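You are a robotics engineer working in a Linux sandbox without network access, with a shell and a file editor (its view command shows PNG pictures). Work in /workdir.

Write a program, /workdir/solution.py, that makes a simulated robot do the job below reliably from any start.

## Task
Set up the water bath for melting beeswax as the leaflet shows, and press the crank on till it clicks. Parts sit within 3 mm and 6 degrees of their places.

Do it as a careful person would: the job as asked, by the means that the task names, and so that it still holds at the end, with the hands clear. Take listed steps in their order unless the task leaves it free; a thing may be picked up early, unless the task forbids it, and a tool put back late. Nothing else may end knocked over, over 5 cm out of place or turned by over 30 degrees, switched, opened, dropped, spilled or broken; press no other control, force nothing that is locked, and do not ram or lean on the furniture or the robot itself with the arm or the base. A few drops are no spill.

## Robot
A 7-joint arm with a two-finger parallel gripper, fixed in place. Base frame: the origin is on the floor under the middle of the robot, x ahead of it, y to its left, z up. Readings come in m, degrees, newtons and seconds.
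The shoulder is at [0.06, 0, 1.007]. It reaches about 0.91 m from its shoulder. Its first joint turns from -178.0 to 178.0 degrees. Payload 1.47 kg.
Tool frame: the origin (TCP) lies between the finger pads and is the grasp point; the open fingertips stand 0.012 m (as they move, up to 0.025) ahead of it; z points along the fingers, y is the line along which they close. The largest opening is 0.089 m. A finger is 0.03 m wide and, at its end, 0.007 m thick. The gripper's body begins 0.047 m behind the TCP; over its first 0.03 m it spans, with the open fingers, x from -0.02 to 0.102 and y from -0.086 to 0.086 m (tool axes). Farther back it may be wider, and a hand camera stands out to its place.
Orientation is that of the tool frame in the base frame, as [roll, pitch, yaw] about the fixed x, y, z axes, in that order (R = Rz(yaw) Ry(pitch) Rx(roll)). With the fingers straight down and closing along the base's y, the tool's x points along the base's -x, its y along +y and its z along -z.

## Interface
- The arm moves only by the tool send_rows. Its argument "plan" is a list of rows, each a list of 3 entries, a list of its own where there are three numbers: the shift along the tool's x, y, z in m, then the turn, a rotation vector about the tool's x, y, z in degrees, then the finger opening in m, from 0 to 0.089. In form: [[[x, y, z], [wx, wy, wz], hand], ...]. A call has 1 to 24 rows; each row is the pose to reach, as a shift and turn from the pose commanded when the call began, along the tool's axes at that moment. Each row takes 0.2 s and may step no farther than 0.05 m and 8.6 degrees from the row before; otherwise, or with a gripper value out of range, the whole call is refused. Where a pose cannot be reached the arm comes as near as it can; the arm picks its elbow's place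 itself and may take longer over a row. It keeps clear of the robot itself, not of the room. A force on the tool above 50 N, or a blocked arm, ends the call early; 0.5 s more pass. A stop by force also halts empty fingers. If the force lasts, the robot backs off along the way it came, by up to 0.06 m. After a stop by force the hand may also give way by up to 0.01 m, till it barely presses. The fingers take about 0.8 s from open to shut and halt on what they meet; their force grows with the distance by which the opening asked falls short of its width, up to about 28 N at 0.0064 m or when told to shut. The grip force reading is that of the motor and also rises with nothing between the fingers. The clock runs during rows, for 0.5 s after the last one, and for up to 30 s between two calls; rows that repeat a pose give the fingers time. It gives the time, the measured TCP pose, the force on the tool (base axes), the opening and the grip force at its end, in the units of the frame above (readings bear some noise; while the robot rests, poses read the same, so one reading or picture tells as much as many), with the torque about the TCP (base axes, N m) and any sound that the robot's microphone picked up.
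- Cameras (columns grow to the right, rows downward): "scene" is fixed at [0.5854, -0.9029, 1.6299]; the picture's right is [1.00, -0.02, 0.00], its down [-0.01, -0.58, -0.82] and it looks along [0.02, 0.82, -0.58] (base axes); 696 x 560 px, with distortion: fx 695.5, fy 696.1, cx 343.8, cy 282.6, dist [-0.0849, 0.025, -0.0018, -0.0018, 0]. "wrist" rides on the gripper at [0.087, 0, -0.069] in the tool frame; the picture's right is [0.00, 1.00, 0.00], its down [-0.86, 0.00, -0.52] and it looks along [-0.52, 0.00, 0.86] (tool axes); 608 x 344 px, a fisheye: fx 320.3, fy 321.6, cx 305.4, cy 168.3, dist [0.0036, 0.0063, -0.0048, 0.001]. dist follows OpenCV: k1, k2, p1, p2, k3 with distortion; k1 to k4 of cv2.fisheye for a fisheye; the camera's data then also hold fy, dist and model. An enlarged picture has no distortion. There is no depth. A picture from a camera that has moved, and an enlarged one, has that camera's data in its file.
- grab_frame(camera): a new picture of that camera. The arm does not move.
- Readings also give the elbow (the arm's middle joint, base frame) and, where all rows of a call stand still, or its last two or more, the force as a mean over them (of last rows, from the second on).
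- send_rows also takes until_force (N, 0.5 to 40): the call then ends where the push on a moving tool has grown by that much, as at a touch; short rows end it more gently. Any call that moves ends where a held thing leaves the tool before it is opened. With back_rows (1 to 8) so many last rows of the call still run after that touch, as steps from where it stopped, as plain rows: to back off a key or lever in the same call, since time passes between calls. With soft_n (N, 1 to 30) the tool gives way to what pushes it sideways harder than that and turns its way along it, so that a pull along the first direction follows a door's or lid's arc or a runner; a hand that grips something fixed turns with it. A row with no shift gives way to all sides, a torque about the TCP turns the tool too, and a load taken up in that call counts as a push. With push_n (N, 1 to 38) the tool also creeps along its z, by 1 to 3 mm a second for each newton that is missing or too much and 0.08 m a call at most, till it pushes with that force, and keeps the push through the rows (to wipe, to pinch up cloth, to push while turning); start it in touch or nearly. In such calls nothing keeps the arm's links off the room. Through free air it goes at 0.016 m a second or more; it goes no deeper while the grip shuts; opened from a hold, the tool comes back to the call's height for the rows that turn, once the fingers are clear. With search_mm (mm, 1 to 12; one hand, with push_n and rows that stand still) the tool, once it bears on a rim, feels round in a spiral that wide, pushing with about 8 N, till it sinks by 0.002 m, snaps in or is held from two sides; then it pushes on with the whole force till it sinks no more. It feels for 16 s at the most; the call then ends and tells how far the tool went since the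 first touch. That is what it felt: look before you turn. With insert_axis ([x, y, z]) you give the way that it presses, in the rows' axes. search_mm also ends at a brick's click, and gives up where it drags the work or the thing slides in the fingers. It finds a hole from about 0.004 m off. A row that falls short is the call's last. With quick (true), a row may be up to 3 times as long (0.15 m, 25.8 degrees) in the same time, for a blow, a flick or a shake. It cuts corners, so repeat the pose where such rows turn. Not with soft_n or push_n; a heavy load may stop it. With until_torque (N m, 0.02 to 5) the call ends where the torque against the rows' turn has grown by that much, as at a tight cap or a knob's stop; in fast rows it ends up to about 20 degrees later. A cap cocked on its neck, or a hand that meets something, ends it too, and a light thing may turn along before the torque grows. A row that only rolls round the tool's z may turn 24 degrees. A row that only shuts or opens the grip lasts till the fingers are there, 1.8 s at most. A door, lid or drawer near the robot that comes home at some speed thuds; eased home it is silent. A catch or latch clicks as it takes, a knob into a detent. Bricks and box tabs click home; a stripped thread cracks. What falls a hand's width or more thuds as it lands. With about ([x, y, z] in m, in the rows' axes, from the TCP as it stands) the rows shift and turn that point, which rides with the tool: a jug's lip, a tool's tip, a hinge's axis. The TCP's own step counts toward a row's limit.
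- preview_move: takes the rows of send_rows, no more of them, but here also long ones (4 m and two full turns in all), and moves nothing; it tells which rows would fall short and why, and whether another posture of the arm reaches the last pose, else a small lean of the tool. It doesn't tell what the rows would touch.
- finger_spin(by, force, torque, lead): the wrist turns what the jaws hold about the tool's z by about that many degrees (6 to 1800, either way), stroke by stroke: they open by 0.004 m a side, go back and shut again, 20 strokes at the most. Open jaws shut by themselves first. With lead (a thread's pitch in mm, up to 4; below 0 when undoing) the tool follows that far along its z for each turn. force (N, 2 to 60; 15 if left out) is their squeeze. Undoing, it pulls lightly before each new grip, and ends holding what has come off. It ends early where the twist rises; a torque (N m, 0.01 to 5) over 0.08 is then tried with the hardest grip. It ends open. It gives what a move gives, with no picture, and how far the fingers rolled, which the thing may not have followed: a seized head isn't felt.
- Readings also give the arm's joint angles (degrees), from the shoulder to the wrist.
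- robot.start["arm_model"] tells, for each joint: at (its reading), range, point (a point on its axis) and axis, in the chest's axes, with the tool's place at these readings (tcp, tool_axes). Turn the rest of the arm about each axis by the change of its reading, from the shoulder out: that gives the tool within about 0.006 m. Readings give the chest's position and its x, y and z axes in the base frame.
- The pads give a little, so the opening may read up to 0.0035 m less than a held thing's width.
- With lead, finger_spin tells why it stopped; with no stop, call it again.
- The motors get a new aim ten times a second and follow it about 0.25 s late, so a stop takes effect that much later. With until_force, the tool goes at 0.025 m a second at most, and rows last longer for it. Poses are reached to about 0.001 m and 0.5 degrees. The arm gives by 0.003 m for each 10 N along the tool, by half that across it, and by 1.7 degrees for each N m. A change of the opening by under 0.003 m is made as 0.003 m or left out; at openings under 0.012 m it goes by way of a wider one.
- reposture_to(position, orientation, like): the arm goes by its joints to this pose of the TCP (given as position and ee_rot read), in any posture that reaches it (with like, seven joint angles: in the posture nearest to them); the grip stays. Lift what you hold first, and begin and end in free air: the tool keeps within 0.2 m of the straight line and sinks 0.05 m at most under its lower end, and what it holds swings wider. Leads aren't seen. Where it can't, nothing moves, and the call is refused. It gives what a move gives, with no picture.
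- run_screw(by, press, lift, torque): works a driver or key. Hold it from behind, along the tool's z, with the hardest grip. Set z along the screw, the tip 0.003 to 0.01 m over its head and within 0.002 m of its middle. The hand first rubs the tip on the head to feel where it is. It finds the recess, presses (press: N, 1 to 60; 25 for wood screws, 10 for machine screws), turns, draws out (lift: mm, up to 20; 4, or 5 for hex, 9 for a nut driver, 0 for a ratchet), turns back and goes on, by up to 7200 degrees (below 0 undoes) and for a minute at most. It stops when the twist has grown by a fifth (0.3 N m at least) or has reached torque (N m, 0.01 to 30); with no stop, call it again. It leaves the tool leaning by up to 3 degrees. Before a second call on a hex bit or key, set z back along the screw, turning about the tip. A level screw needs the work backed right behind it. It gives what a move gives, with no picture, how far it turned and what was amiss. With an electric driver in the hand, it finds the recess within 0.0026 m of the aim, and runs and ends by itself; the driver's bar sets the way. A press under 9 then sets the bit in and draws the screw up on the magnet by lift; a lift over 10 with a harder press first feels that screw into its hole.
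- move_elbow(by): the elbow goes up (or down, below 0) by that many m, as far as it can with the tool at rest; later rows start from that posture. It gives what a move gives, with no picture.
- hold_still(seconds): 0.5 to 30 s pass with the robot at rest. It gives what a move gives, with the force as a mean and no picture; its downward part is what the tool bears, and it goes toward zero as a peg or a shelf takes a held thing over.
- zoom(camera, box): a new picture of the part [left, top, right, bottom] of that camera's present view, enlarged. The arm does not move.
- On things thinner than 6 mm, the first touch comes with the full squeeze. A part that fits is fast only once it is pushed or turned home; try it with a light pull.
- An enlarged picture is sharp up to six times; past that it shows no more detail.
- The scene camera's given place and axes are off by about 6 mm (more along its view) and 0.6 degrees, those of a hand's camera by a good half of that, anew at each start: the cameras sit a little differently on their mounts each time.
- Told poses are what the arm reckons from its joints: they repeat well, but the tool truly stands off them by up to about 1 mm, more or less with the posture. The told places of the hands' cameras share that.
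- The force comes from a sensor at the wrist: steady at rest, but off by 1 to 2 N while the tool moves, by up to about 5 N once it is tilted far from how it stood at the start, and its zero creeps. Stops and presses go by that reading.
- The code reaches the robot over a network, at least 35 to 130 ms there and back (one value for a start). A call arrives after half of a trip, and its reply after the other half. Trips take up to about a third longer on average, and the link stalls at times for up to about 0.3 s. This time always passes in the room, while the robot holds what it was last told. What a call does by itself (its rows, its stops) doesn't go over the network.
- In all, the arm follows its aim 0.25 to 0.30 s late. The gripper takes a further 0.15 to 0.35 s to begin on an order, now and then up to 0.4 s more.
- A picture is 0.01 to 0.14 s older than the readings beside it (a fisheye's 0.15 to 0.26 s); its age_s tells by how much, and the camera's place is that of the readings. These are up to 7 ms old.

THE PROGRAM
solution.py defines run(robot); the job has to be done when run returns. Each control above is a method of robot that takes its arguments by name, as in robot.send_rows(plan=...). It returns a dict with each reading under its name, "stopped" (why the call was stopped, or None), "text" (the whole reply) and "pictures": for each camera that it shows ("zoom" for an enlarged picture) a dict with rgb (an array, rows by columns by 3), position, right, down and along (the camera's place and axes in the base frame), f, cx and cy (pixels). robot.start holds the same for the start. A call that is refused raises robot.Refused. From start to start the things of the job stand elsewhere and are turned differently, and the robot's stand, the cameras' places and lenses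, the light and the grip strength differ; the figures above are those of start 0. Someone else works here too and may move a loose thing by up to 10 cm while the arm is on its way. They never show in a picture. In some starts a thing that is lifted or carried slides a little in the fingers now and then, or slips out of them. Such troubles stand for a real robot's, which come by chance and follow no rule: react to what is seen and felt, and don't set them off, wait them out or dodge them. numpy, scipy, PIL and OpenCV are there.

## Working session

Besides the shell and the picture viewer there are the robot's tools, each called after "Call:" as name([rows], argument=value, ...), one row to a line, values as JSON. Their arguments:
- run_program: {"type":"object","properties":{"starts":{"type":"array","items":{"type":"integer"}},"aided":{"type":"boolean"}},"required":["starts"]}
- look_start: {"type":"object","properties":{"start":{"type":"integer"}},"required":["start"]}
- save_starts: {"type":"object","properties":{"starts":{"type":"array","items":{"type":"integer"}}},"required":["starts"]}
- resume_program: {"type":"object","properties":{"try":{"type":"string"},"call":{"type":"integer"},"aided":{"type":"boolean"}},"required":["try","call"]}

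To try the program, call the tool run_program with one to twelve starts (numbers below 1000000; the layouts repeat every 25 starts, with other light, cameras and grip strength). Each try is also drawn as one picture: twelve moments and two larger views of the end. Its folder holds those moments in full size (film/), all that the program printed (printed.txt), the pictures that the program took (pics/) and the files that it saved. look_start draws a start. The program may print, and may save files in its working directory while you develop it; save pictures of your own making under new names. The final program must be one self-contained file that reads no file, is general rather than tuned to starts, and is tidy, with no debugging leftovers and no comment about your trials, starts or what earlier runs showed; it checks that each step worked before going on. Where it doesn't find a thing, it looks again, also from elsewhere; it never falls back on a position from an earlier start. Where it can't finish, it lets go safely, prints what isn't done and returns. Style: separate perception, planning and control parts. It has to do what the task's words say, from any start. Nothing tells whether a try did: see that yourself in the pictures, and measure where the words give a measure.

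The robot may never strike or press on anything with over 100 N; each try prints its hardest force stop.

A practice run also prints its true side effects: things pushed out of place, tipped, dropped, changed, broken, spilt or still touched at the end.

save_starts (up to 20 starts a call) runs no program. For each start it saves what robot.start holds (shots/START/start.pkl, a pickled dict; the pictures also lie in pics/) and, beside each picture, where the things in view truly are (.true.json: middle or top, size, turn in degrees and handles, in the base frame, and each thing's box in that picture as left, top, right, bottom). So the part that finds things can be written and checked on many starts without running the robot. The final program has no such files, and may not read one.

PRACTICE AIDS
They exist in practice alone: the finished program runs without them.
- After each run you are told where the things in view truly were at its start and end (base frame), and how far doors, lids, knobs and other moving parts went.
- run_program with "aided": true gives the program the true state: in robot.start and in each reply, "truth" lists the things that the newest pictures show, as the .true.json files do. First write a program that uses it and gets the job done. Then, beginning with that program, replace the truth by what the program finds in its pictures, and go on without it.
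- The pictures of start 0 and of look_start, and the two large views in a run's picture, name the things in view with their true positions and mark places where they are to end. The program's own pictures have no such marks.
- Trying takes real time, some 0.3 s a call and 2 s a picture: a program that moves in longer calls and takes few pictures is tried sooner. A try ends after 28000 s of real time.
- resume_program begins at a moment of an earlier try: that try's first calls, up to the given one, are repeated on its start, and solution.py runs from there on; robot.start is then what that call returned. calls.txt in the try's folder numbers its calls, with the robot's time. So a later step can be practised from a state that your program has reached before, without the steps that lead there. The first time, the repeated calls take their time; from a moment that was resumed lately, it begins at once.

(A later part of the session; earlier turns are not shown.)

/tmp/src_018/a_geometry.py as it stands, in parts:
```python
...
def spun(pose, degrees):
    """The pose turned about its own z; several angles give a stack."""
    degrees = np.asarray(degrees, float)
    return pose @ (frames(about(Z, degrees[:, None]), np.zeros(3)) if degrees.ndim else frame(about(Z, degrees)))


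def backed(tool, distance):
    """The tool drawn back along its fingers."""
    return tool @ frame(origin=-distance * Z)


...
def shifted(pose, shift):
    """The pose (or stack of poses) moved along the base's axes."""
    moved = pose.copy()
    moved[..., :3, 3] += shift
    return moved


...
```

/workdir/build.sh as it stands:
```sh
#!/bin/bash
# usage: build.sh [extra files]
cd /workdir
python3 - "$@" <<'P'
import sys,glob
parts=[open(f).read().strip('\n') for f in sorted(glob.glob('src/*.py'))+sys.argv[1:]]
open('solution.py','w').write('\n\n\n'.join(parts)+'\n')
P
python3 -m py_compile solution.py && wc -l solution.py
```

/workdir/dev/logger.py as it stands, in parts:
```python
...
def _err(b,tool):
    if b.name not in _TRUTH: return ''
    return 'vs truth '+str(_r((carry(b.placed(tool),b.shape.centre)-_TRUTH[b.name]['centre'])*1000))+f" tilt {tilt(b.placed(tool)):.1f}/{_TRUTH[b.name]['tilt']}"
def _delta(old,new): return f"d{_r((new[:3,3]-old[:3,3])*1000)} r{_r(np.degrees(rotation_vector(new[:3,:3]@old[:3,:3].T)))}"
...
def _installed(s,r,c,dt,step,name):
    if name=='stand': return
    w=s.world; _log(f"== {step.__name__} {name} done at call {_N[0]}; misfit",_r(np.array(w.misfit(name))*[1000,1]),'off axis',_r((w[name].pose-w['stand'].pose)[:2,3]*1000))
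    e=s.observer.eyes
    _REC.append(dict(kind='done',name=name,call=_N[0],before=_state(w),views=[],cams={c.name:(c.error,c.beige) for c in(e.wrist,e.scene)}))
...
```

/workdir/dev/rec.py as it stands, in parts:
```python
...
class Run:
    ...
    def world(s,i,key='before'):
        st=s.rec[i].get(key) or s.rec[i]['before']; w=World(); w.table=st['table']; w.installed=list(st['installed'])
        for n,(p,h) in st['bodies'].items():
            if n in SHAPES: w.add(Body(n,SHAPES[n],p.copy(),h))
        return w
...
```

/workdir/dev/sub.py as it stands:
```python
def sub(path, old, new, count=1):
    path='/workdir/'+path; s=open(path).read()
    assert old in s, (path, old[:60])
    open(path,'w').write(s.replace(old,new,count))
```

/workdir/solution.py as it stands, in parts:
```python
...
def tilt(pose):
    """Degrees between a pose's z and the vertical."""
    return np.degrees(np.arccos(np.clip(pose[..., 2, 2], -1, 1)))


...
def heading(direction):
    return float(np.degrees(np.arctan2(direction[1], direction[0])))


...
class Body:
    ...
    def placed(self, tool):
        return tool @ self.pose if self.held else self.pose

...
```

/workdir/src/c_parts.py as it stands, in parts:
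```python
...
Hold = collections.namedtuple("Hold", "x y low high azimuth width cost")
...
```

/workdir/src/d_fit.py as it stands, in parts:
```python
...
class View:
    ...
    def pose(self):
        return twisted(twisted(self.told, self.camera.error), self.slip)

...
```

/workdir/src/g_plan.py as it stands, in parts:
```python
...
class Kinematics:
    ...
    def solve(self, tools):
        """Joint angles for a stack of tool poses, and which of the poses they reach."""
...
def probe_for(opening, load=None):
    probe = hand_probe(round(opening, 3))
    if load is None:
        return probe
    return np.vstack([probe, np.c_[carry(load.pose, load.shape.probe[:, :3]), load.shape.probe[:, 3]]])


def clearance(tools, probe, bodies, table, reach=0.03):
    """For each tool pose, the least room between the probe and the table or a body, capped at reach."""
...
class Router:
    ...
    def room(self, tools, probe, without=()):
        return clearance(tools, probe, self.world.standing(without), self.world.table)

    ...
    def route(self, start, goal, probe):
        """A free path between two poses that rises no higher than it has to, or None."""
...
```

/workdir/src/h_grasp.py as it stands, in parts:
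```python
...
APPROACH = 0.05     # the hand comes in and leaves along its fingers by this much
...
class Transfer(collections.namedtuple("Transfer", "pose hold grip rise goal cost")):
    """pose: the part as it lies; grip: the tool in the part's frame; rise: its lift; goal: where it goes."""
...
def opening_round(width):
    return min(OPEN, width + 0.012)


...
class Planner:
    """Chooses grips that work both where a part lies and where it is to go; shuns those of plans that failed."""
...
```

Call:
run_program(starts=[13,14,15,16,17,18,19,20,21,22,23,24])

```text
start 13: the program ran to its end; ended at 572 s after 386 calls; force stops 0; side effects: none; picture: runs/019_start13/film.png
truly, at the start (base frame, m): warmer stand middle [0.631, 0.247, 0.778], turned -109.0 degrees; unlit tea light middle [0.492, 0.153, 0.758], turned -45.0 degrees; oblong water pan middle [0.522, 0.382, 0.778], turned 37.0 degrees; red pan cover middle [0.849, 0.017, 0.766], turned 30.0 degrees; melting beaker middle [0.324, 0.322, 0.793], turned 52.0 degrees; stirring paddle middle [0.445, 0.202, 0.806], turned 116.0 degrees; beaker lid middle [0.552, 0.093, 0.758], turned -45.0 degrees; dial thermometer middle [0.7, -0.017, 0.768], turned -108.0 degrees; stirring crank middle [0.69, 0.112, 0.76], turned -157.0 degrees; beige prep board middle [0.616, 0.177, 0.745], turned -45.0 degrees; thermometer holder middle [0.725, -0.081, 0.778], turned -45.0 degrees
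truly, at the end (base frame, m): warmer stand middle [0.631, 0.248, 0.778], turned -109.0 degrees; oblong water pan middle [0.631, 0.247, 0.824], turned 71.0 degrees; red pan cover middle [0.632, 0.246, 0.861], turned -109.0 degrees; melting beaker middle [0.63, 0.247, 0.847], turned 32.0 degrees; stirring paddle middle [0.632, 0.248, 0.865], turned -107.0 degrees; beaker lid middle [0.631, 0.248, 0.891], turned -36.0 degrees; dial thermometer middle [0.613, 0.193, 0.856], turned -143.0 degrees; stirring crank middle [0.626, 0.23, 0.924], turned -109.0 degrees; beige prep board middle [0.616, 0.177, 0.745], turned -45.0 degrees; water bath leaflet middle [0.821, 0.382, 0.873], turned -45.0 degrees; thermometer holder middle [0.726, -0.081, 0.778], turned -45.0 degrees

start 14: the program ran to its end; ended at 491 s after 343 calls; force stops 0; side effects: none; picture: runs/019_start14/film.png
truly, at the start (base frame, m): warmer stand middle [0.584, -0.412, 0.778], turned 0.0 degrees; unlit tea light middle [0.406, -0.34, 0.758], turned -90.0 degrees; oblong water pan middle [0.526, -0.244, 0.778], turned 91.0 degrees; red pan cover middle [0.518, -0.681, 0.766], turned 100.0 degrees; melting beaker middle [0.402, -0.13, 0.793], turned -136.0 degrees; stirring paddle middle [0.393, -0.233, 0.806], turned -12.0 degrees; beaker lid middle [0.368, -0.462, 0.758], turned 158.0 degrees; dial thermometer middle [0.383, -0.738, 0.758], turned -27.0 degrees; stirring crank middle [0.524, -0.538, 0.76], turned -82.0 degrees
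truly, at the end (base frame, m): warmer stand middle [0.584, -0.412, 0.778], turned 0.0 degrees; oblong water pan middle [0.585, -0.412, 0.824], turned 180.0 degrees; red pan cover middle [0.584, -0.411, 0.861], turned -180.0 degrees; melting beaker middle [0.583, -0.411, 0.847], turned -165.0 degrees; stirring paddle middle [0.583, -0.412, 0.865], turned 95.0 degrees; beaker lid middle [0.583, -0.411, 0.891], turned 133.0 degrees; dial thermometer middle [0.527, -0.412, 0.856], turned 107.0 degrees; stirring crank middle [0.565, -0.412, 0.924], turned -180.0 degrees; beige prep board middle [0.511, -0.41, 0.745], turned -90.0 degrees; water bath leaflet middle [0.801, -0.41, 0.873], turned -90.0 degrees; thermometer holder middle [0.406, -0.67, 0.778], turned -90.0 degrees

start 15: the program ran to its end; ended at 462 s after 331 calls; force stops 0; side effects: none; picture: runs/019_start15/film.png
truly, at the start (base frame, m): warmer stand middle [0.693, 0.269, 0.778], turned -117.0 degrees; unlit tea light middle [0.52, 0.188, 0.758], turned -46.0 degrees; oblong water pan middle [0.574, 0.405, 0.778], turned 42.0 degrees; red pan cover middle [0.863, 0.137, 0.766], turned -39.0 degrees; melting beaker middle [0.394, 0.383, 0.793], turned -123.0 degrees; stirring paddle middle [0.453, 0.273, 0.806], turned -120.0 degrees; beaker lid middle [0.556, 0.077, 0.758], turned 33.0 degrees; dial thermometer middle [0.751, -0.012, 0.768], turned 82.0 degrees; stirring crank middle [0.69, 0.079, 0.76], turned -128.0 degrees
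truly, at the end (base frame, m): warmer stand middle [0.693, 0.269, 0.778], turned -117.0 degrees; oblong water pan middle [0.693, 0.27, 0.824], turned 63.0 degrees; red pan cover middle [0.692, 0.271, 0.861], turned -117.0 degrees; melting beaker middle [0.692, 0.27, 0.847], turned -157.0 degrees; stirring paddle middle [0.692, 0.269, 0.865], turned -27.0 degrees; beaker lid middle [0.693, 0.269, 0.891], turned 59.0 degrees; dial thermometer middle [0.667, 0.22, 0.856], turned 172.0 degrees; stirring crank middle [0.684, 0.253, 0.924], turned -117.0 degrees; beige prep board middle [0.644, 0.21, 0.745], turned -46.0 degrees; water bath leaflet middle [0.856, 0.418, 0.873], turned -45.0 degrees; thermometer holder middle [0.749, -0.05, 0.778], turned -46.0 degrees

start 16: the program ran to its end; ended at 676 s after 418 calls; force stops 0; side effects: none; picture: runs/019_start16/film.png
truly, at the start (base frame, m): warmer stand middle [0.688, 0.177, 0.778], turned -46.0 degrees; unlit tea light middle [0.527, 0.12, 0.758], turned -46.0 degrees; oblong water pan middle [0.542, 0.338, 0.778], turned -123.0 degrees; red pan cover middle [0.847, 0.011, 0.766], turned -145.0 degrees; melting beaker middle [0.355, 0.255, 0.793], turned 69.0 degrees; stirring paddle middle [0.484, 0.209, 0.806], turned 29.0 degrees; beaker lid middle [0.568, 0.012, 0.758], turned -20.0 degrees; dial thermometer middle [0.83, -0.092, 0.788], turned -117.0 degrees; stirring crank middle [0.681, 0.042, 0.76], turned 154.0 degrees; beige prep board middle [0.652, 0.142, 0.745], turned -46.0 degrees; thermometer holder middle [0.756, -0.118, 0.778], turned -46.0 degrees
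truly, at the end (base frame, m): warmer stand middle [0.688, 0.177, 0.778], turned -46.0 degrees; oblong water pan middle [0.688, 0.177, 0.824], turned 134.0 degrees; red pan cover middle [0.688, 0.178, 0.861], turned 134.0 degrees; melting beaker middle [0.688, 0.177, 0.847], turned 27.0 degrees; stirring paddle middle [0.688, 0.177, 0.865], turned 142.0 degrees; beaker lid middle [0.688, 0.177, 0.891], turned -4.0 degrees; dial thermometer middle [0.649, 0.219, 0.856], turned 97.0 degrees; stirring crank middle [0.676, 0.19, 0.924], turned 134.0 degrees; beige prep board middle [0.652, 0.142, 0.745], turned -46.0 degrees; thermometer holder middle [0.756, -0.118, 0.778], turned -46.0 degrees; water bath leaflet middle [0.856, 0.347, 0.873], turned -45.0 degrees

start 17: the program ran to its end; ended at 431 s after 330 calls; force stops 0; side effects: none; picture: runs/019_start17/film.png
truly, at the start (base frame, m): warmer stand middle [0.718, 0.163, 0.778], turned 93.0 degrees; unlit tea light middle [0.528, 0.117, 0.758], turned -45.0 degrees; oblong water pan middle [0.542, 0.315, 0.778], turned 45.0 degrees; red pan cover middle [0.861, 0.015, 0.766], turned -171.0 degrees; melting beaker middle [0.42, 0.33, 0.793], turned 48.0 degrees; stirring paddle middle [0.418, 0.237, 0.806], turned 134.0 degrees; beaker lid middle [0.558, 0.002, 0.757], turned 32.0 degrees; dial thermometer middle [0.731, -0.093, 0.768], turned -46.0 degrees; stirring crank middle [0.511, 0.044, 0.754], turned 46.0 degrees
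truly, at the end (base frame, m): warmer stand middle [0.718, 0.163, 0.778], turned 94.0 degrees; oblong water pan middle [0.719, 0.163, 0.824], turned 94.0 degrees; red pan cover middle [0.718, 0.162, 0.861], turned -86.0 degrees; melting beaker middle [0.719, 0.163, 0.847], turned 3.0 degrees; stirring paddle middle [0.719, 0.163, 0.865], turned -177.0 degrees; beaker lid middle [0.719, 0.163, 0.891], turned -93.0 degrees; dial thermometer middle [0.722, 0.106, 0.856], turned -158.0 degrees; stirring crank middle [0.72, 0.144, 0.924], turned -86.0 degrees; beige prep board middle [0.651, 0.142, 0.745], turned -45.0 degrees; thermometer holder middle [0.761, -0.116, 0.778], turned -45.0 degrees; water bath leaflet middle [0.856, 0.347, 0.873], turned -45.0 degrees

start 18: the program ran to its end; ended at 415 s after 311 calls; force stops 0; side effects: none; picture: runs/019_start18/film.png
truly, at the start (base frame, m): warmer stand middle [0.646, 0.189, 0.778], turned -65.0 degrees; unlit tea light middle [0.457, 0.117, 0.758], turned -45.0 degrees; oblong water pan middle [0.513, 0.298, 0.778], turned -139.0 degrees; red pan cover middle [0.785, 0.054, 0.766], turned 24.0 degrees; melting beaker middle [0.282, 0.281, 0.793], turned 97.0 degrees; stirring paddle middle [0.426, 0.186, 0.806], turned 150.0 degrees; beaker lid middle [0.465, 0.021, 0.756], turned 43.0 degrees; dial thermometer middle [0.736, -0.12, 0.772], turned -96.0 degrees; stirring crank middle [0.586, -0.015, 0.76], turned 38.0 degrees; beige prep board middle [0.581, 0.142, 0.745], turned -45.0 degrees
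truly, at the end (base frame, m): warmer stand middle [0.646, 0.189, 0.778], turned -65.0 degrees; oblong water pan middle [0.647, 0.188, 0.824], turned 115.0 degrees; red pan cover middle [0.646, 0.188, 0.861], turned 115.0 degrees; melting beaker middle [0.646, 0.188, 0.847], turned 66.0 degrees; stirring paddle middle [0.647, 0.188, 0.865], turned -65.0 degrees; beaker lid middle [0.646, 0.189, 0.891], turned 112.0 degrees; dial thermometer middle [0.622, 0.24, 0.856], turned 82.0 degrees; stirring crank middle [0.639, 0.205, 0.924], turned 115.0 degrees; beige prep board middle [0.581, 0.142, 0.745], turned -45.0 degrees; water bath leaflet middle [0.786, 0.347, 0.873], turned -45.0 degrees; thermometer holder middle [0.69, -0.116, 0.778], turned -45.0 degrees

start 19: the program ran to its end; ended at 542 s after 368 calls; force stops 0; side effects: none; picture: runs/019_start19/film.png
truly, at the start (base frame, m): warmer stand middle [0.689, -0.323, 0.778], turned 112.0 degrees; unlit tea light middle [0.506, -0.29, 0.758], turned -90.0 degrees; oblong water pan middle [0.656, -0.16, 0.778], turned 0.0 degrees; red pan cover middle [0.613, -0.645, 0.766], turned -91.0 degrees; melting beaker middle [0.642, -0.058, 0.793], turned -177.0 degrees; stirring paddle middle [0.493, -0.19, 0.806], turned 145.0 degrees; beaker lid middle [0.446, -0.497, 0.757], turned -88.0 degrees; dial thermometer middle [0.484, -0.603, 0.768], turned 144.0 degrees; stirring crank middle [0.588, -0.453, 0.76], turned -164.0 degrees
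truly, at the end (base frame, m): warmer stand middle [0.689, -0.323, 0.778], turned 112.0 degrees; oblong water pan middle [0.689, -0.323, 0.824], turned -68.0 degrees; red pan cover middle [0.689, -0.323, 0.861], turned 112.0 degrees; melting beaker middle [0.688, -0.322, 0.847], turned 162.0 degrees; stirring paddle middle [0.689, -0.323, 0.865], turned -158.0 degrees; beaker lid middle [0.689, -0.322, 0.891], turned 9.0 degrees; dial thermometer middle [0.668, -0.27, 0.856], turned -1.0 degrees; stirring crank middle [0.682, -0.306, 0.924], turned 112.0 degrees; beige prep board middle [0.611, -0.36, 0.745], turned -90.0 degrees; water bath leaflet middle [0.901, -0.36, 0.873], turned -90.0 degrees; thermometer holder middle [0.506, -0.62, 0.778], turned -90.0 degrees

start 20: the program ran to its end; ended at 423 s after 319 calls; force stops 0; side effects: none; picture: runs/019_start20/film.png
truly, at the start (base frame, m): warmer stand middle [0.424, 0.565, 0.778], turned -66.0 degrees; unlit tea light middle [0.325, 0.395, 0.758], turned -1.0 degrees; oblong water pan middle [0.198, 0.62, 0.778], turned -173.0 degrees; red pan cover middle [0.607, 0.563, 0.766], turned -106.0 degrees; melting beaker middle [0.086, 0.509, 0.793], turned -110.0 degrees; stirring paddle middle [0.283, 0.48, 0.806], turned 107.0 degrees; beaker lid middle [0.394, 0.368, 0.758], turned 76.0 degrees; dial thermometer middle [0.569, 0.415, 0.768], turned -142.0 degrees; stirring crank middle [0.327, 0.331, 0.754], turned 126.0 degrees; thermometer holder middle [0.655, 0.392, 0.778], turned -1.0 degrees; beige prep board middle [0.396, 0.5, 0.745], turned -1.0 degrees
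truly, at the end (base frame, m): warmer stand middle [0.424, 0.565, 0.778], turned -66.0 degrees; oblong water pan middle [0.425, 0.566, 0.824], turned -66.0 degrees; red pan cover middle [0.425, 0.566, 0.861], turned -66.0 degrees; melting beaker middle [0.425, 0.566, 0.847], turned -127.0 degrees; stirring paddle middle [0.424, 0.566, 0.865], turned -155.0 degrees; beaker lid middle [0.424, 0.566, 0.891], turned 134.0 degrees; dial thermometer middle [0.448, 0.514, 0.856], turned -152.0 degrees; stirring crank middle [0.431, 0.549, 0.924], turned -66.0 degrees; beige prep board middle [0.396, 0.5, 0.745], turned -1.0 degrees; thermometer holder middle [0.655, 0.392, 0.778], turned -1.0 degrees; water bath leaflet middle [0.41, 0.801, 0.873], turned 0.0 degrees

start 21: the program ran to its end; ended at 830 s after 414 calls; force stops 0; side effects: none; picture: runs/019_start21/film.png
truly, at the start (base frame, m): warmer stand middle [0.62, 0.083, 0.778], turned -80.0 degrees; unlit tea light middle [0.534, 0.241, 0.758], turned 18.0 degrees; oblong water pan middle [0.65, 0.288, 0.778], turned 88.0 degrees; red pan cover middle [0.691, -0.19, 0.766], turned -13.0 degrees; melting beaker middle [0.495, 0.47, 0.767], turned -7.0 degrees; stirring paddle middle [0.503, 0.311, 0.806], turned -52.0 degrees; beaker lid middle [0.452, 0.025, 0.758], turned -72.0 degrees; dial thermometer middle [0.547, -0.141, 0.768], turned 112.0 degrees; stirring crank middle [0.731, 0.093, 0.76], turned -125.0 degrees; thermometer holder middle [0.505, -0.187, 0.778], turned -90.0 degrees; beige prep board middle [0.61, 0.073, 0.745], turned -90.0 degrees
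truly, at the end (base frame, m): warmer stand middle [0.62, 0.083, 0.778], turned -80.0 degrees; oblong water pan middle [0.62, 0.083, 0.824], turned -81.0 degrees; red pan cover middle [0.62, 0.083, 0.861], turned 99.0 degrees; melting beaker middle [0.621, 0.083, 0.847], turned -110.0 degrees; stirring paddle middle [0.62, 0.083, 0.865], turned -81.0 degrees; beaker lid middle [0.62, 0.083, 0.891], turned -64.0 degrees; dial thermometer middle [0.547, -0.141, 0.768], turned 112.0 degrees; stirring crank middle [0.731, 0.093, 0.76], turned -125.0 degrees; beige prep board middle [0.61, 0.073, 0.745], turned -90.0 degrees; thermometer holder middle [0.505, -0.187, 0.778], turned -90.0 degrees
Stopped, as there is no free way for the hand. Not done: putting in the crank; pressing the crank till it clicks; swinging the crank aside; putting in the thermometer; pointing the crank as the leaflet shows.

start 22: the program ran to its end; ended at 517 s after 353 calls; force stops 0; side effects: none; picture: runs/019_start22/film.png
truly, at the start (base frame, m): warmer stand middle [0.678, 0.269, 0.778], turned -134.0 degrees; unlit tea light middle [0.528, 0.259, 0.758], turned -45.0 degrees; oblong water pan middle [0.518, 0.451, 0.778], turned 155.0 degrees; red pan cover middle [0.884, 0.174, 0.766], turned -50.0 degrees; melting beaker middle [0.359, 0.427, 0.793], turned -69.0 degrees; stirring paddle middle [0.445, 0.322, 0.806], turned -114.0 degrees; beaker lid middle [0.585, 0.161, 0.758], turned 164.0 degrees; dial thermometer middle [0.736, -0.045, 0.755], turned 156.0 degrees; stirring crank middle [0.69, 0.106, 0.76], turned -137.0 degrees
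truly, at the end (base frame, m): warmer stand middle [0.678, 0.269, 0.778], turned -134.0 degrees; oblong water pan middle [0.678, 0.27, 0.824], turned 46.0 degrees; red pan cover middle [0.678, 0.27, 0.861], turned -134.0 degrees; melting beaker middle [0.679, 0.269, 0.847], turned -106.0 degrees; stirring paddle middle [0.679, 0.269, 0.865], turned -41.0 degrees; beaker lid middle [0.679, 0.27, 0.891], turned 52.0 degrees; dial thermometer middle [0.639, 0.229, 0.856], turned -175.0 degrees; stirring crank middle [0.666, 0.256, 0.924], turned -134.0 degrees; beige prep board middle [0.651, 0.284, 0.745], turned -45.0 degrees; thermometer holder middle [0.761, 0.025, 0.778], turned -45.0 degrees; water bath leaflet middle [0.856, 0.489, 0.873], turned -45.0 degrees

start 23: the program ran to its end; ended at 456 s after 323 calls; force stops 0; side effects: none; picture: runs/019_start23/film.png
truly, at the start (base frame, m): warmer stand middle [0.57, 0.262, 0.778], turned 114.0 degrees; unlit tea light middle [0.439, 0.21, 0.758], turned -46.0 degrees; oblong water pan middle [0.457, 0.407, 0.778], turned 44.0 degrees; red pan cover middle [0.821, 0.089, 0.766], turned 40.0 degrees; melting beaker middle [0.276, 0.332, 0.793], turned 57.0 degrees; stirring paddle middle [0.382, 0.306, 0.806], turned 10.0 degrees; beaker lid middle [0.467, 0.129, 0.758], turned 96.0 degrees; dial thermometer middle [0.694, -0.027, 0.768], turned 64.0 degrees; stirring crank middle [0.316, 0.256, 0.755], turned -157.0 degrees
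truly, at the end (base frame, m): warmer stand middle [0.57, 0.262, 0.778], turned 114.0 degrees; oblong water pan middle [0.569, 0.263, 0.824], turned 114.0 degrees; red pan cover middle [0.57, 0.263, 0.861], turned -65.0 degrees; melting beaker middle [0.569, 0.263, 0.847], turned 24.0 degrees; stirring paddle middle [0.569, 0.264, 0.865], turned 24.0 degrees; beaker lid middle [0.569, 0.263, 0.891], turned -175.0 degrees; dial thermometer middle [0.593, 0.211, 0.856], turned -145.0 degrees; stirring crank middle [0.576, 0.247, 0.924], turned -66.0 degrees; beige prep board middle [0.563, 0.232, 0.745], turned -46.0 degrees; thermometer holder middle [0.668, -0.028, 0.778], turned -46.0 degrees; water bath leaflet middle [0.786, 0.418, 0.873], turned -45.0 degrees

start 24: the program ran to its end; ended at 651 s after 439 calls; force stops 0; side effects: none; picture: runs/019_start24/film.png
truly, at the start (base frame, m): warmer stand middle [0.58, -0.391, 0.778], turned 16.0 degrees; unlit tea light middle [0.401, -0.316, 0.758], turned -124.0 degrees; oblong water pan middle [0.584, -0.183, 0.778], turned 151.0 degrees; red pan cover middle [0.576, -0.603, 0.766], turned 0.0 degrees; melting beaker middle [0.435, -0.12, 0.793], turned -103.0 degrees; stirring paddle middle [0.406, -0.255, 0.806], turned -90.0 degrees; beaker lid middle [0.364, -0.409, 0.758], turned -67.0 degrees; dial thermometer middle [0.358, -0.741, 0.773], turned -29.0 degrees; stirring crank middle [0.387, -0.568, 0.76], turned 11.0 degrees; beige prep board middle [0.511, -0.41, 0.745], turned -90.0 degrees; thermometer holder middle [0.406, -0.67, 0.778], turned -90.0 degrees; water bath leaflet middle [0.801, -0.41, 0.873], turned -90.0 degrees
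truly, at the end (base frame, m): warmer stand middle [0.58, -0.391, 0.778], turned 16.0 degrees; oblong water pan middle [0.579, -0.391, 0.824], turned -164.0 degrees; red pan cover middle [0.579, -0.393, 0.861], turned -164.0 degrees; melting beaker middle [0.579, -0.391, 0.847], turned -116.0 degrees; stirring paddle middle [0.58, -0.391, 0.865], turned 15.0 degrees; beaker lid middle [0.58, -0.391, 0.891], turned -61.0 degrees; dial thermometer middle [0.524, -0.408, 0.856], turned 18.0 degrees; stirring crank middle [0.562, -0.395, 0.924], turned -165.0 degrees; beige prep board middle [0.511, -0.41, 0.745], turned -90.0 degrees; water bath leaflet middle [0.801, -0.41, 0.873], turned -90.0 degrees; thermometer holder middle [0.406, -0.67, 0.778], turned -90.0 degrees
```

View /workdir/runs/019_start21/film.png

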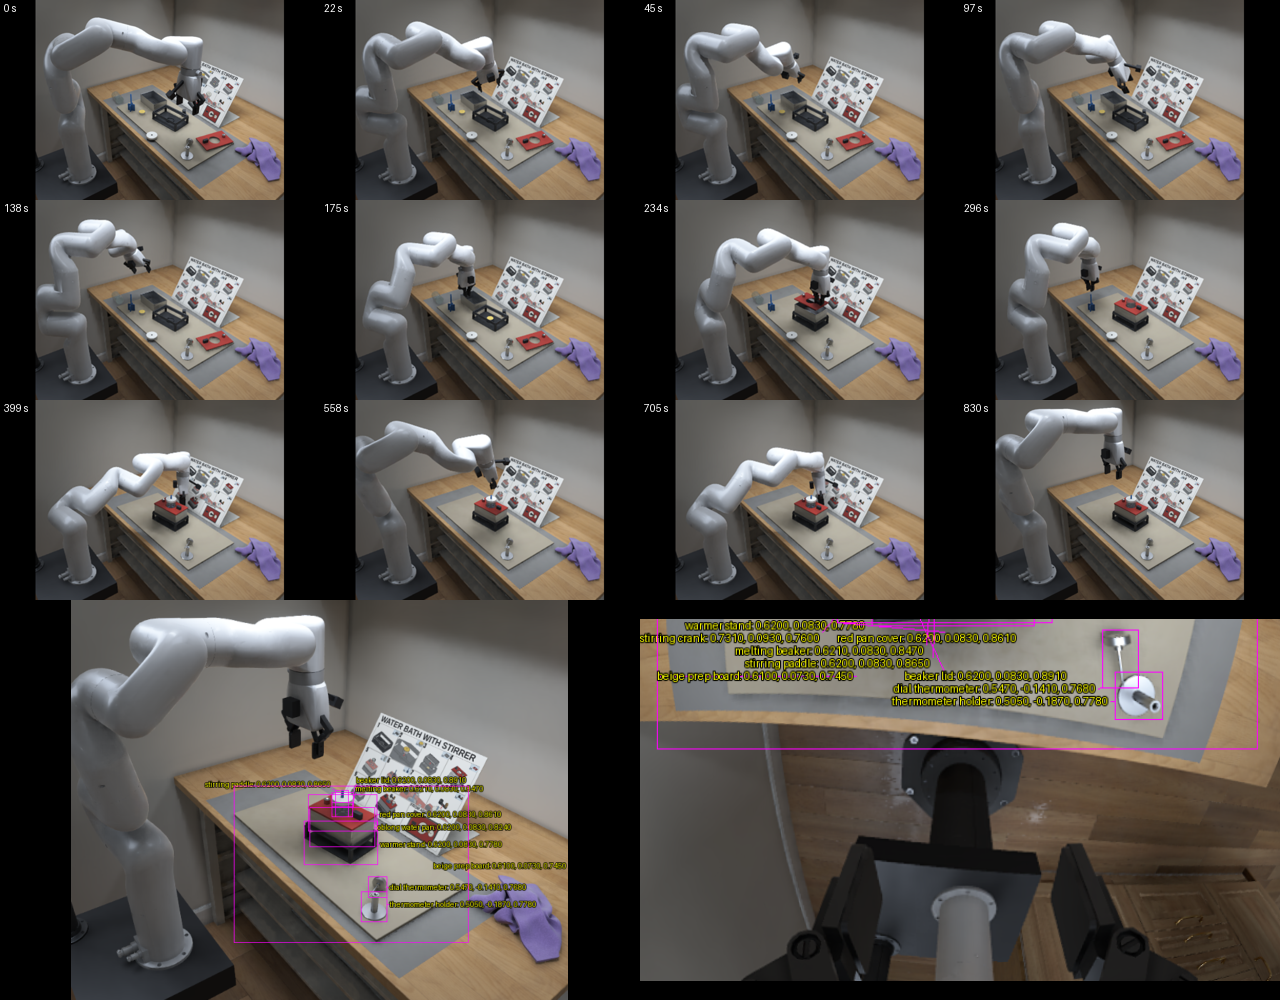

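```bash
cd /workdir && cp solution.py /tmp/solution_019.py && cp solution.py dev/solution_019.py && ./build.sh dev/logger.py && grep -v zoom runs/019_start21/calls.txt | tail -5; grep -n "centre\|turn" shots/*/pics/000_scene.true.json 2>/dev/null | head -3; python3 - <<'E'
exec(open('dev/sub.py').read())
sub('dev/logger.py','''+f" tilt {tilt(b.placed(tool)):.1f}/{_TRUTH[b.name]['tilt']}"''','''+f" tilt {tilt(b.placed(tool)):.1f}/{_TRUTH[b.name]['tilt']}"+(f" yaw {heading(b.placed(tool)[:3,0]):.1f}/{[v for k,v in _TRUTH[b.name].items() if 'turn' in k or 'yaw' in k]}" if b.name in('paddle','crank') else '')''')
sub('dev/logger.py',"""'off axis',""","""'true paddle',[v for k,v in _TRUTH.get('paddle',{}).items() if 'turn' in k or 'yaw' in k],'off axis',""")
E
./build.sh dev/logger.py
```

```text
2595 solution.py
403 789.4 s hold_still
406 792.5 s send_rows
407 793.7 s hold_still
413 827.9 s send_rows
414 830.0 s reposture_to
shots/0/pics/000_scene.true.json:1:{"time_s": 0.0, "things": [{"name": "warmer stand", "centre": [0.688, 0.211, 0.778], "size": [0.176, 0.116, 0.055], "yaw": -91.0, "tilt": 0, "foot_top_z": [0.75, 0.805], "box": [349, 276, 412, 350]}, {"name": "unlit tea light", "centre": [0.492, 0.153, 0.758], "size": [0.038, 0.038, 0.016], "yaw": -45.0, "tilt": 0, "foot_top_z": [0.75, 0.766], "box": [270, 330, 290, 349]}, {"name": "oblong water pan", "centre": [0.503, 0.402, 0.778], "size": [0.156, 0.096, 0.055], "yaw": -102.0, "tilt": 0, "foot_top_z": [0.75, 0.805], "box": [258, 230, 318, 293]}, {"name": "red pan cover", "centre": [0.832, 0.084, 0.766], "size": [0.162, 0.102, 0.032], "yaw": 40.0, "tilt": 0, "foot_top_z": [0.75, 0.782], "box": [411, 327, 508, 394]}, {"name": "melting beaker", "centre": [0.342, 0.3, 0.793], "size": [0.054, 0.054, 0.085], "yaw": -174.0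, "tilt": 0, "foot_top_z": [0.75, 0.835], "box": [195, 261, 225, 306]}, {"name": "stirring paddle", "centre": [0.432, 0.213, 0.806], "size": [0.044, 0.044, 0.112], "yaw": -45.0, "tilt": 0, "foot_top_z": [0.75, 0.862], "box": [241, 277, 261, 328]}, {"name": "beaker lid", "centre": [0.535, 0.04, 0.758], "size": [0.057, 0.057, 0.016], "yaw": 40.0, "tilt": 0, "foot_top_z": [0.75, 0.766], "box": [284, 365, 316, 391]}, {"name": "dial thermometer", "centre": [0.683, -0.05, 0.768], "size": [0.035, 0.035, 0.066], "yaw": 116.0, "tilt": 90, "foot_top_z": [0.75, 0.785], "box": [369, 393, 408, 416]}, {"name": "stirring crank", "centre": [0.593, 0.003, 0.76], "size": [0.058, 0.022, 0.029], "yaw": 52.0, "tilt": 90, "foot_top_z": [0.746, 0.773], "box": [317, 378, 349, 404]}, {"name": "beige prep board", "centre": [0.616, 0.177, 0.745], "size": [0.66, 0.32, 0.01], "yaw": -45.0, "tilt": 0, "foot_top_z": [0.74, 0.75], "box": [179, 256, 530, 472]}]}
shots/1/pics/000_scene.true.json:1:{"time_s": 0.0, "things": [{"name": "warmer stand", "centre": [0.722, 0.213, 0.778], "size": [0.176, 0.116, 0.055], "yaw": -45.0, "tilt": 0, "foot_top_z": [0.75, 0.805], "box": [361, 254, 448, 344]}, {"name": "unlit tea light", "centre": [0.563, 0.153, 0.758], "size": [0.038, 0.038, 0.016], "yaw": -45.0, "tilt": 0, "foot_top_z": [0.75, 0.766], "box": [304, 281, 324, 300]}, {"name": "oblong water pan", "centre": [0.566, 0.335, 0.778], "size": [0.156, 0.096, 0.055], "yaw": 59.0, "tilt": 0, "foot_top_z": [0.75, 0.805], "box": [322, 206, 409, 269]}, {"name": "red pan cover", "centre": [0.872, 0.042, 0.766], "size": [0.162, 0.102, 0.032], "yaw": 23.0, "tilt": 0, "foot_top_z": [0.75, 0.782], "box": [376, 368, 485, 440]}, {"name": "melting beaker", "centre": [0.386, 0.33, 0.793], "size": [0.054, 0.054, 0.085], "yaw":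 159.0, "tilt": 0, "foot_top_z": [0.75, 0.835], "box": [283, 184, 309, 228]}, {"name": "stirring paddle", "centre": [0.485, 0.221, 0.806], "size": [0.044, 0.044, 0.112], "yaw": -63.0, "tilt": 0, "foot_top_z": [0.75, 0.862], "box": [292, 216, 314, 268]}, {"name": "beaker lid", "centre": [0.623, 0.093, 0.758], "size": [0.057, 0.057, 0.016], "yaw": -45.0, "tilt": 0, "foot_top_z": [0.75, 0.766], "box": [306, 307, 337, 333]}, {"name": "dial thermometer", "centre": [0.857, -0.128, 0.756], "size": [0.035, 0.035, 0.066], "yaw": -79.0, "tilt": 64, "foot_top_z": [0.719, 0.792], "box": [340, 463, 388, 491]}, {"name": "stirring crank", "centre": [0.644, -0.012, 0.754], "size": [0.058, 0.022, 0.029], "yaw": 84.0, "tilt": 90, "foot_top_z": [0.738, 0.77], "box": [277, 347, 313, 378]}]}
shots/10/pics/000_scene.true.json:1:{"time_s": 0.0, "things": [{"name": "warmer stand", "centre": [0.682, 0.262, 0.778], "size": [0.176, 0.116, 0.055], "yaw": -144.0, "tilt": 0, "foot_top_z": [0.75, 0.805], "box": [351, 255, 457, 327]}, {"name": "unlit tea light", "centre": [0.528, 0.188, 0.758], "size": [0.038, 0.038, 0.016], "yaw": -45.0, "tilt": 0, "foot_top_z": [0.75, 0.766], "box": [307, 294, 326, 312]}, {"name": "oblong water pan", "centre": [0.566, 0.414, 0.778], "size": [0.156, 0.096, 0.055], "yaw": 39.0, "tilt": 0, "foot_top_z": [0.75, 0.805], "box": [328, 210, 410, 266]}, {"name": "red pan cover", "centre": [0.848, 0.121, 0.766], "size": [0.162, 0.102, 0.032], "yaw": 99.0, "tilt": 0, "foot_top_z": [0.75, 0.782], "box": [447, 329, 512, 408]}, {"name": "melting beaker", "centre": [0.386, 0.41, 0.793], "size": [0.054, 0.054, 0.085], "yaw": 94.0, "tilt": 0, "foot_top_z": [0.75, 0.835], "box": [279, 196, 305, 240]}, {"name": "stirring paddle", "centre": [0.482, 0.233, 0.806], "size": [0.044, 0.044,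 0.112], "yaw": -7.0, "tilt": 0, "foot_top_z": [0.75, 0.862], "box": [292, 242, 313, 294]}, {"name": "beaker lid", "centre": [0.574, 0.05, 0.755], "size": [0.057, 0.057, 0.016], "yaw": 120.0, "tilt": 21, "foot_top_z": [0.735, 0.775], "box": [296, 343, 329, 374]}, {"name": "dial thermometer", "centre": [0.808, -0.107, 0.768], "size": [0.035, 0.035, 0.066], "yaw": -69.0, "tilt": 90, "foot_top_z": [0.744, 0.792], "box": [403, 456, 451, 482]}, {"name": "stirring crank", "centre": [0.672, 0.096, 0.76], "size": [0.058, 0.022, 0.029], "yaw": 73.0, "tilt": 90, "foot_top_z": [0.746, 0.773], "box": [358, 339, 390, 365]}]}
2595 solution.py
```

Call:
run_program(starts=[21,16], aided=true)

```text
start 21: the program ran to its end; ended at 574 s after 373 calls; force stops 0; side effects: none; picture: runs/020_start21/film.png
truly, at the start (base frame, m): warmer stand middle [0.62, 0.083, 0.778], turned -80.0 degrees; unlit tea light middle [0.534, 0.241, 0.758], turned 18.0 degrees; oblong water pan middle [0.65, 0.288, 0.778], turned 88.0 degrees; red pan cover middle [0.691, -0.19, 0.766], turned -13.0 degrees; melting beaker middle [0.495, 0.47, 0.767], turned -7.0 degrees; stirring paddle middle [0.503, 0.311, 0.806], turned -52.0 degrees; beaker lid middle [0.452, 0.025, 0.758], turned -72.0 degrees; dial thermometer middle [0.547, -0.141, 0.768], turned 112.0 degrees; stirring crank middle [0.731, 0.093, 0.76], turned -125.0 degrees; thermometer holder middle [0.505, -0.187, 0.778], turned -90.0 degrees; beige prep board middle [0.61, 0.073, 0.745], turned -90.0 degrees
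truly, at the end (base frame, m): warmer stand middle [0.62, 0.083, 0.778], turned -80.0 degrees; oblong water pan middle [0.621, 0.083, 0.824], turned -81.0 degrees; red pan cover middle [0.62, 0.083, 0.861], turned 99.0 degrees; melting beaker middle [0.619, 0.082, 0.847], turned -110.0 degrees; stirring paddle middle [0.62, 0.082, 0.865], turned -172.0 degrees; beaker lid middle [0.62, 0.082, 0.891], turned -125.0 degrees; dial thermometer middle [0.61, 0.139, 0.856], turned 6.0 degrees; stirring crank middle [0.617, 0.1, 0.924], turned 99.0 degrees; beige prep board middle [0.61, 0.073, 0.745], turned -90.0 degrees; thermometer holder middle [0.505, -0.187, 0.778], turned -90.0 degrees; water bath leaflet middle [0.901, 0.09, 0.873], turned -90.0 degrees

start 16: the program ran to its end; ended at 680 s after 430 calls; force stops 0; side effects: none; picture: runs/020_start16/film.png
truly, at the start (base frame, m): warmer stand middle [0.688, 0.177, 0.778], turned -46.0 degrees; unlit tea light middle [0.527, 0.12, 0.758], turned -46.0 degrees; oblong water pan middle [0.542, 0.338, 0.778], turned -123.0 degrees; red pan cover middle [0.847, 0.011, 0.766], turned -145.0 degrees; melting beaker middle [0.355, 0.255, 0.793], turned 69.0 degrees; stirring paddle middle [0.484, 0.209, 0.806], turned 29.0 degrees; beaker lid middle [0.568, 0.012, 0.758], turned -20.0 degrees; dial thermometer middle [0.83, -0.092, 0.788], turned -117.0 degrees; stirring crank middle [0.681, 0.042, 0.76], turned 154.0 degrees; beige prep board middle [0.652, 0.142, 0.745], turned -46.0 degrees; thermometer holder middle [0.756, -0.118, 0.778], turned -46.0 degrees
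truly, at the end (base frame, m): warmer stand middle [0.688, 0.177, 0.778], turned -46.0 degrees; oblong water pan middle [0.688, 0.177, 0.824], turned 134.0 degrees; red pan cover middle [0.688, 0.178, 0.861], turned 134.0 degrees; melting beaker middle [0.687, 0.177, 0.847], turned 53.0 degrees; stirring paddle middle [0.688, 0.176, 0.865], turned 133.0 degrees; beaker lid middle [0.688, 0.176, 0.891], turned -4.0 degrees; dial thermometer middle [0.649, 0.219, 0.856], turned -28.0 degrees; stirring crank middle [0.675, 0.189, 0.924], turned 134.0 degrees; beige prep board middle [0.652, 0.142, 0.745], turned -46.0 degrees; thermometer holder middle [0.756, -0.118, 0.778], turned -46.0 degrees; water bath leaflet middle [0.856, 0.347, 0.873], turned -45.0 degrees
```

```bash
cd /workdir && dev/sm 020 | cut -c1-140; dev/lg 020_start21 'install lid' 170 | head -24; echo; dev/lg 020_start16 'plan paddle' 400 | grep "paddle\|crank" | grep -v match | sed 's/agree.*vs truth//' | cut -c1-150 | head -40
```

```text
## 020_start16 real 1072 cpu 230 calls 430
[39] seems moved thermometer
[42] track beaker False d[0.0, 0.0, 0.0] r[0.0, 0.0, 0.0] agree [0.1] vs truth [-86.9, 8.4, 0.0] tilt 0.0/0 0.
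[43] track beaker False d[0.0, 0.0, 0.0] r[0.0, 0.0, 0.0] agree [0.1, 0.09] vs truth [-86.9, 8.4, 0.0] tilt 0.
!! Trouble the beaker isn't where it was
[44] track beaker False d[0.0, 0.0, 0.0] r[0.0, 0.0, 0.0] agree [0.11] vs truth [-86.9, 8.4, 0.0] tilt 0.0/0 0
[45] track beaker False d[0.0, 0.0, 0.0] r[0.0, 0.0, 0.0] agree [0.11, 0.09] vs truth [-86.9, 8.4, 0.0] tilt 0
[71] plan crank direct=False lean 15/15 w58 cost 7.4 grip [16.4, 17.7, 16.4] 63.0s
[86] plan thermometer direct=False lean 45/45 w4 cost 5.7 grip [-14.5, 0.0, 17.0] 45.0s
## 020_start21 real 1090 cpu 339 calls 373
[62] plan crank direct=False lean 9/10 w22 cost 8.7 grip [-5.4, 20.2, 22.0] 107.0s
!! Trouble the crank lies otherwise than it seemed
[65] plan crank direct=False lean 13/12 w22 cost 10.2 grip [-5.4, 20.3, 24.8] 129.9s
== install lid done at call 249; misfit [0.4,0.3] true paddle [-81.0] off axis [0.1,0.3]
[62] plan crank direct=False lean 9/10 w22 cost 8.7 grip [-5.4,20.2,22.0]
[63] track crank True d[0.2,0.7,-0.4] r[-1.4,1.9,0.0] agree [0.85,0.0] vs truth [-0.8,0.5,-0.9] tilt 90.4/90 yaw -125.0/[-125.0]
!! Trouble the crank lies otherwise than it seemed
[64] track crank True d[0.1,-0.0,0.2] r[0.1,-0.1,-0.0] agree [0.86,0.0] vs truth [-0.7,0.5,-0.8] tilt 90.4/90 yaw -125.1/[-125.0]
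[65] plan crank direct=False lean 13/12 w22 cost 10.2 grip [-5.4,20.3,24.8]
[66] track crank True d[0.2,-0.1,0.1] r[-0.0,-0.2,-0.1] agree [0.86,0.0] vs truth [-0.5,0.4,-0.7] tilt 90.6/90 yaw -125.2/[-125.0]
[67] track crank(held) True d[-0.1,-0.2,0.3] r[-0.2,-0.2,-0.4] agree [0.86,0.39] vs truth [-0.2,0.3,-0.2] tilt 90.2/90 yaw -125.0/[-125.0]
[68] track crank(held) True d[0.5,0.0,-0.5] r[0.6,-0.0,0.5] agree [0.87,0.8] vs truth [-1.0,-0.0,0.2] tilt 90.0/90 yaw 4.7/[5.0]
lowered to -0.4
[69] track crank True d[-0.4,-0.5,0.2] r[0.3,0.2,-0.1] agree [0.86,0.83] vs truth [-0.9,-0.1,-0.3] tilt 90.4/90 yaw 5.2/[5.0]
[70] plan crank direct=True lean 23/68 w58 cost 4.4 grip [16.4,17.6,17.9]
[71] track crank True d[0.1,0.2,-0.3] r[-0.6,-0.0,0.5] agree [0.83,0.84] vs truth [-0.6,0.2,-0.5] tilt 89.8/90 yaw 5.6/[5.0]
[72] track crank(held) True d[-0.1,-0.7,-0.4] r[-0.0,0.9,-0.2] agree [0.87,0.83] vs truth [-0.3,0.1,-0.1] tilt 90.6/90 yaw 5.8/[6.0]
[73] track crank(held) True d[-0.1,-0.1,0.3] r[0.3,-1.6,-0.4] agree [0.84,0.72] vs truth [0.2,0.2,0.1] tilt 1.7/0 yaw -171.2/[-171.0]
[74] track cover True d[0.2,0.1,0.2] r[0.1,-0.0,0.3] agree [0.7,0.61] vs truth [-0.3,0.8,0.4] tilt 0.1/0
[75] match crank d[0.0,0.2,0.3] r[0.1,-0.2,0.2] [0.83,0.62] stand d[0.1,0.1,0.1] r[0.0,0.0,-0.1] [0.0,0.66] cover d[-0.1,0.3,-0.1] r[-0.0,-0.0,-0.2] [0.77,0.71] paddle d[
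lowered to 1.2
[76] track crank True d[0.2,-2.0,-0.1] r[-0.2,-0.3,-0.3] agree [0.89,0.73] vs truth [-0.1,0.2,-0.6] tilt 0.3/0 yaw -170.9/[-171.0]
== install crank done at call 321; misfit [1.2,0.3] true paddle [-81.0] off axis [1.3,-1.2]
== press_crank crank done at call 321; misfit [1.2,0.3] true paddle [-81.0] off axis [1.3,-1.2]
== swing_crank_aside crank done at call 321; misfit [1.2,0.3] true paddle [-81.0] off axis [1.3,-1.2]
[80] plan thermometer direct=True lean 38/52 w35 cost 2.3 grip [-14.9,0.0,72.5]
[81] track thermometer True d[-0.1,0.6,-0.5] r[0.3,-0.6,-0.3] agree [0.73,0.71] vs truth [-1.0,-0.0,-0.6] tilt 89.6/90

[55] plan paddle direct=True lean 8/8 w8 cost 0.1 grip [-1.4,1.4,112.1]
[56] track paddle True d[0.3,-0.2,-0.0] r[0.1,-0.0,0.1]  [0.4,-0.3,0.5] tilt 0.1/0 yaw 29.3/[29.0]
[57] track paddle(held) True d[0.2,0.1,-0.2] r[0.0,0.2,0.1]  [0.9,-0.2,0.0] tilt 0.3/0 yaw 29.1/[29.0]
[58] track paddle(held) True d[-0.4,0.3,0.5] r[-0.2,0.0,0.1]  [0.7,0.0,-0.2] tilt 0.1/0 yaw 43.4/[43.0]
[61] track paddle True d[0.4,-0.0,0.1] r[-0.0,-0.0,0.0]  [0.4,0.2,0.1] tilt 0.0/0 yaw 43.5/[44.0]
== install paddle done at call 251; misfit [0.7,0.0] true paddle [44.0] off axis [0.5,-0.2]
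== install lid done at call 280; misfit [1.3,0.3] true paddle [44.0] off axis [1.5,0.3]
[71] plan crank direct=False lean 15/15 w58 cost 7.4 grip [16.4,17.7,16.4]
[72] track crank True d[0.2,0.5,-0.2] r[-0.1,-0.1,0.1]  [0.5,0.2,-1.2] tilt 89.8/90 yaw 153.6/[154.0]
[73] track crank(held) True d[0.3,-0.3,-0.6] r[0.0,0.1,-0.2]  [0.6,0.7,-0.6] tilt 89.8/90 yaw 153.7/[153.0]
[74] track crank(held) True d[0.7,0.5,-0.9] r[0.4,0.2,0.4]  [-0.4,0.3,0.2] tilt 90.1/90 yaw 4.4/[5.0]
[75] track crank True d[0.1,-0.2,0.2] r[-0.1,0.2,-0.4]  [0.0,0.1,-0.1] tilt 90.0/90 yaw 4.6/[5.0]
[76] plan crank direct=True lean 23/68 w58 cost 4.5 grip [16.4,17.6,17.9]
[77] track crank True d[0.1,-0.1,-0.3] r[-0.7,1.0,0.6]  [0.2,0.2,-0.5] tilt 89.4/90 yaw 5.2/[5.0]
[78] track crank(held) True d[0.3,-0.1,-0.5] r[-0.9,1.2,0.1]  [0.3,0.5,-0.1] tilt 90.6/90 yaw 4.9/[5.0]
[79] track crank(held) True d[-0.7,-0.1,1.1] r[0.3,-1.2,-0.0]  [0.7,-1.0,-0.1] tilt 1.1/1 yaw 43.0/[44.0]
[82] track crank True d[-1.4,-1.2,0.8] r[-0.5,0.2,1.0]  [1.0,-0.9,-0.1] tilt 0.7/0 yaw 44.4/[44.0]
== install crank done at call 345; misfit [1.6,1.2] true paddle [44.0] off axis [-0.0,-2.1]
== press_crank crank done at call 345; misfit [1.6,1.2] true paddle [44.0] off axis [-0.0,-2.1]
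== swing_crank_aside crank done at call 345; misfit [1.6,1.2] true paddle [44.0] off axis [-0.0,-2.1]
== install thermometer done at call 408; misfit [1.1,1.0] true paddle [44.0] off axis [-37.9,41.4]
[103] track crank True d[-0.9,1.0,-0.5] r[0.9,0.2,-0.6]  [0.3,0.3,-0.5] tilt 0.3/0 yaw 43.8/[44.0]
[104] track crank True d[0.3,-1.3,0.0] r[0.1,-0.3,-0.0]  [0.6,0.1,-0.4] tilt 0.3/0 yaw 133.5/[134.0]
== point_crank crank done at call 422; misfit [1.0,0.3] true paddle [133.0] off axis [0.3,-1.3]
[108] track crank True d[0.3,-0.5,-0.4] r[0.0,0.1,0.1]  [0.8,0.3,-0.5] tilt 0.3/0 yaw 133.5/[134.0]
inspect [] {'tealight': [0.9,0.9],'pan': [1.4,0.5],'cover': [1.3,0.2],'beaker': [1.9,0.2],'paddle': [0.9,0.3],'lid': [1.9,0.2],'crank': [1.7,0.3],'the
TRUE offsets {'tealight': [-1.0,0.0,-13.0],'pan': [0.0,0.0,46.0],'cover': [0.0,1.0,83.0],'beaker': [-1.0,0.0,69.0],'paddle': [0.0,-1.0,87.0],'lid': [0
```

```bash
cd /workdir && awk '$1>255' runs/019_start21/calls.txt | awk '{printf "%s:%s ", int($2), substr($4,1,1)}'; echo; cat > dev/t19.py <<'E'
exec(open('/workdir/dev/rec.py').read().split("if __name__")[0])
import time
R=Run('020_start21'); 
for i in (62,65):
    w=R.world(i); P=Planner(R.kin,w); p=R.rec[i]['plan']; plan=Transfer(p[0],Hold(*p[1]),*p[2:])
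    tool=plan.pose@plan.grip; ap=backed(tool,APPROACH); pr=probe_for(opening_round(plan.width))
    start=R.rec[61-1]['views'][0]['tool']
    print(i,plan.hold,'q',np.degrees(R.kin.solve(np.array([tool,ap]))[0]).round())
    print(' room along back',(P.router.room(np.array([backed(tool,d) for d in np.arange(0,.2,.02)]),pr)*1000).round(1))
    print(' room up',(P.router.room(np.array([shifted(ap,d*Z) for d in np.arange(0,.15,.02)]),pr)*1000).round(1))
    for n in ('cover','leaflet','stand','crank','lid','paddle'): print('  ',n,(clearance(np.array([tool,ap]),pr,[w[n]],-9)*1000).round(1),end='')
    print(' route',P.router.route(start,ap,pr) is not None)
    rng=np.random.default_rng(0)
    print([P.router.route(start,shifted(spun(ap,rng.normal()*1.5),rng.normal(size=3)*.001),pr) is not None for _ in range(8)])
E
python3 dev/t19.py
```

```text
366:z 366:z 398:s 400:h 400:z 400:z 401:h 401:z 401:z 401:z 401:z 401:z 416:h 418:s 421:s 422:h 422:z 422:z 425:s 426:h 427:z 427:z 428:z 428:z 428:z 461:s 462:h 462:z 462:z 464:h 465:s 469:s 470:h 470:z 470:z 473:s 474:h 474:z 474:z 476:z 476:z 476:z 509:s 510:h 510:z 510:z 512:h 514:s 517:s 519:h 519:z 519:z 522:s 523:h 523:z 523:z 525:z 525:z 525:z 557:s 559:r 562:h 565:s 566:h 566:z 566:z 569:s 570:h 570:z 570:z 572:z 572:z 572:z 589:h 592:s 593:h 593:z 593:z 596:s 597:h 597:z 597:z 599:z 599:z 599:z 615:h 618:s 619:h 619:z 619:z 622:s 623:h 624:z 624:z 625:z 625:z 625:z 658:s 660:r 662:h 665:s 666:h 666:z 666:z 669:s 670:h 670:z 671:z 673:z 673:z 673:z 705:s 706:h 706:z 706:z 709:h 711:s 714:s 715:h 715:z 715:z 718:s 719:h 719:z 719:z 721:z 721:z 721:z 737:h 740:s 741:h 741:z 741:z 744:s 745:h 745:z 745:z 747:z 747:z 747:z 780:s 781:h 781:z 781:z 783:h 784:s 788:s 789:h 789:z 789:z 792:s 793:h 793:z 793:z 795:z 795:z 795:z 827:s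 830:r 
62 Hold(x=0, y=0, low=6, high=18, azimuth=15, width=22, cost=0.8) q [[12. 64.  0. 49. -7. 73. 49.]
 [12. 64.  0. 40. -7. 81. 49.]]
 room along back [ 1.2 12.8 17.2 26.  26.  26.  26.  26.  26.  26. ]
 room up [23.8 26.  26.  26.  26.  26.  26.  26. ]
   cover [13.6 23.8]   leaflet [15.1 26. ]   stand [19.7 26. ]   crank [ 1.2 26. ]   lid [26. 26.]   paddle [26. 26.] route True
[True, True, True, True, True, True, True, True]
65 Hold(x=0, y=0, low=6, high=18, azimuth=15, width=22, cost=0.8) q [[ 14.  59.   0.  58. -14.  66.  54.]
 [ 15.  57.   0.  54. -13.  73.  54.]]
 room along back [ 0.9 10.7 16.8 23.6 26.  26.  26.  26.  26.  26. ]
 room up [18.6 26.  26.  26.  26.  26.  26.  26. ]
   cover [10.1 18.6]   leaflet [24.4 26. ]   stand [17.8 26. ]   crank [ 1.5 26. ]   lid [26. 26.]   paddle [26. 26.] route True
[True, True, True, True, True, True, True, True]
```

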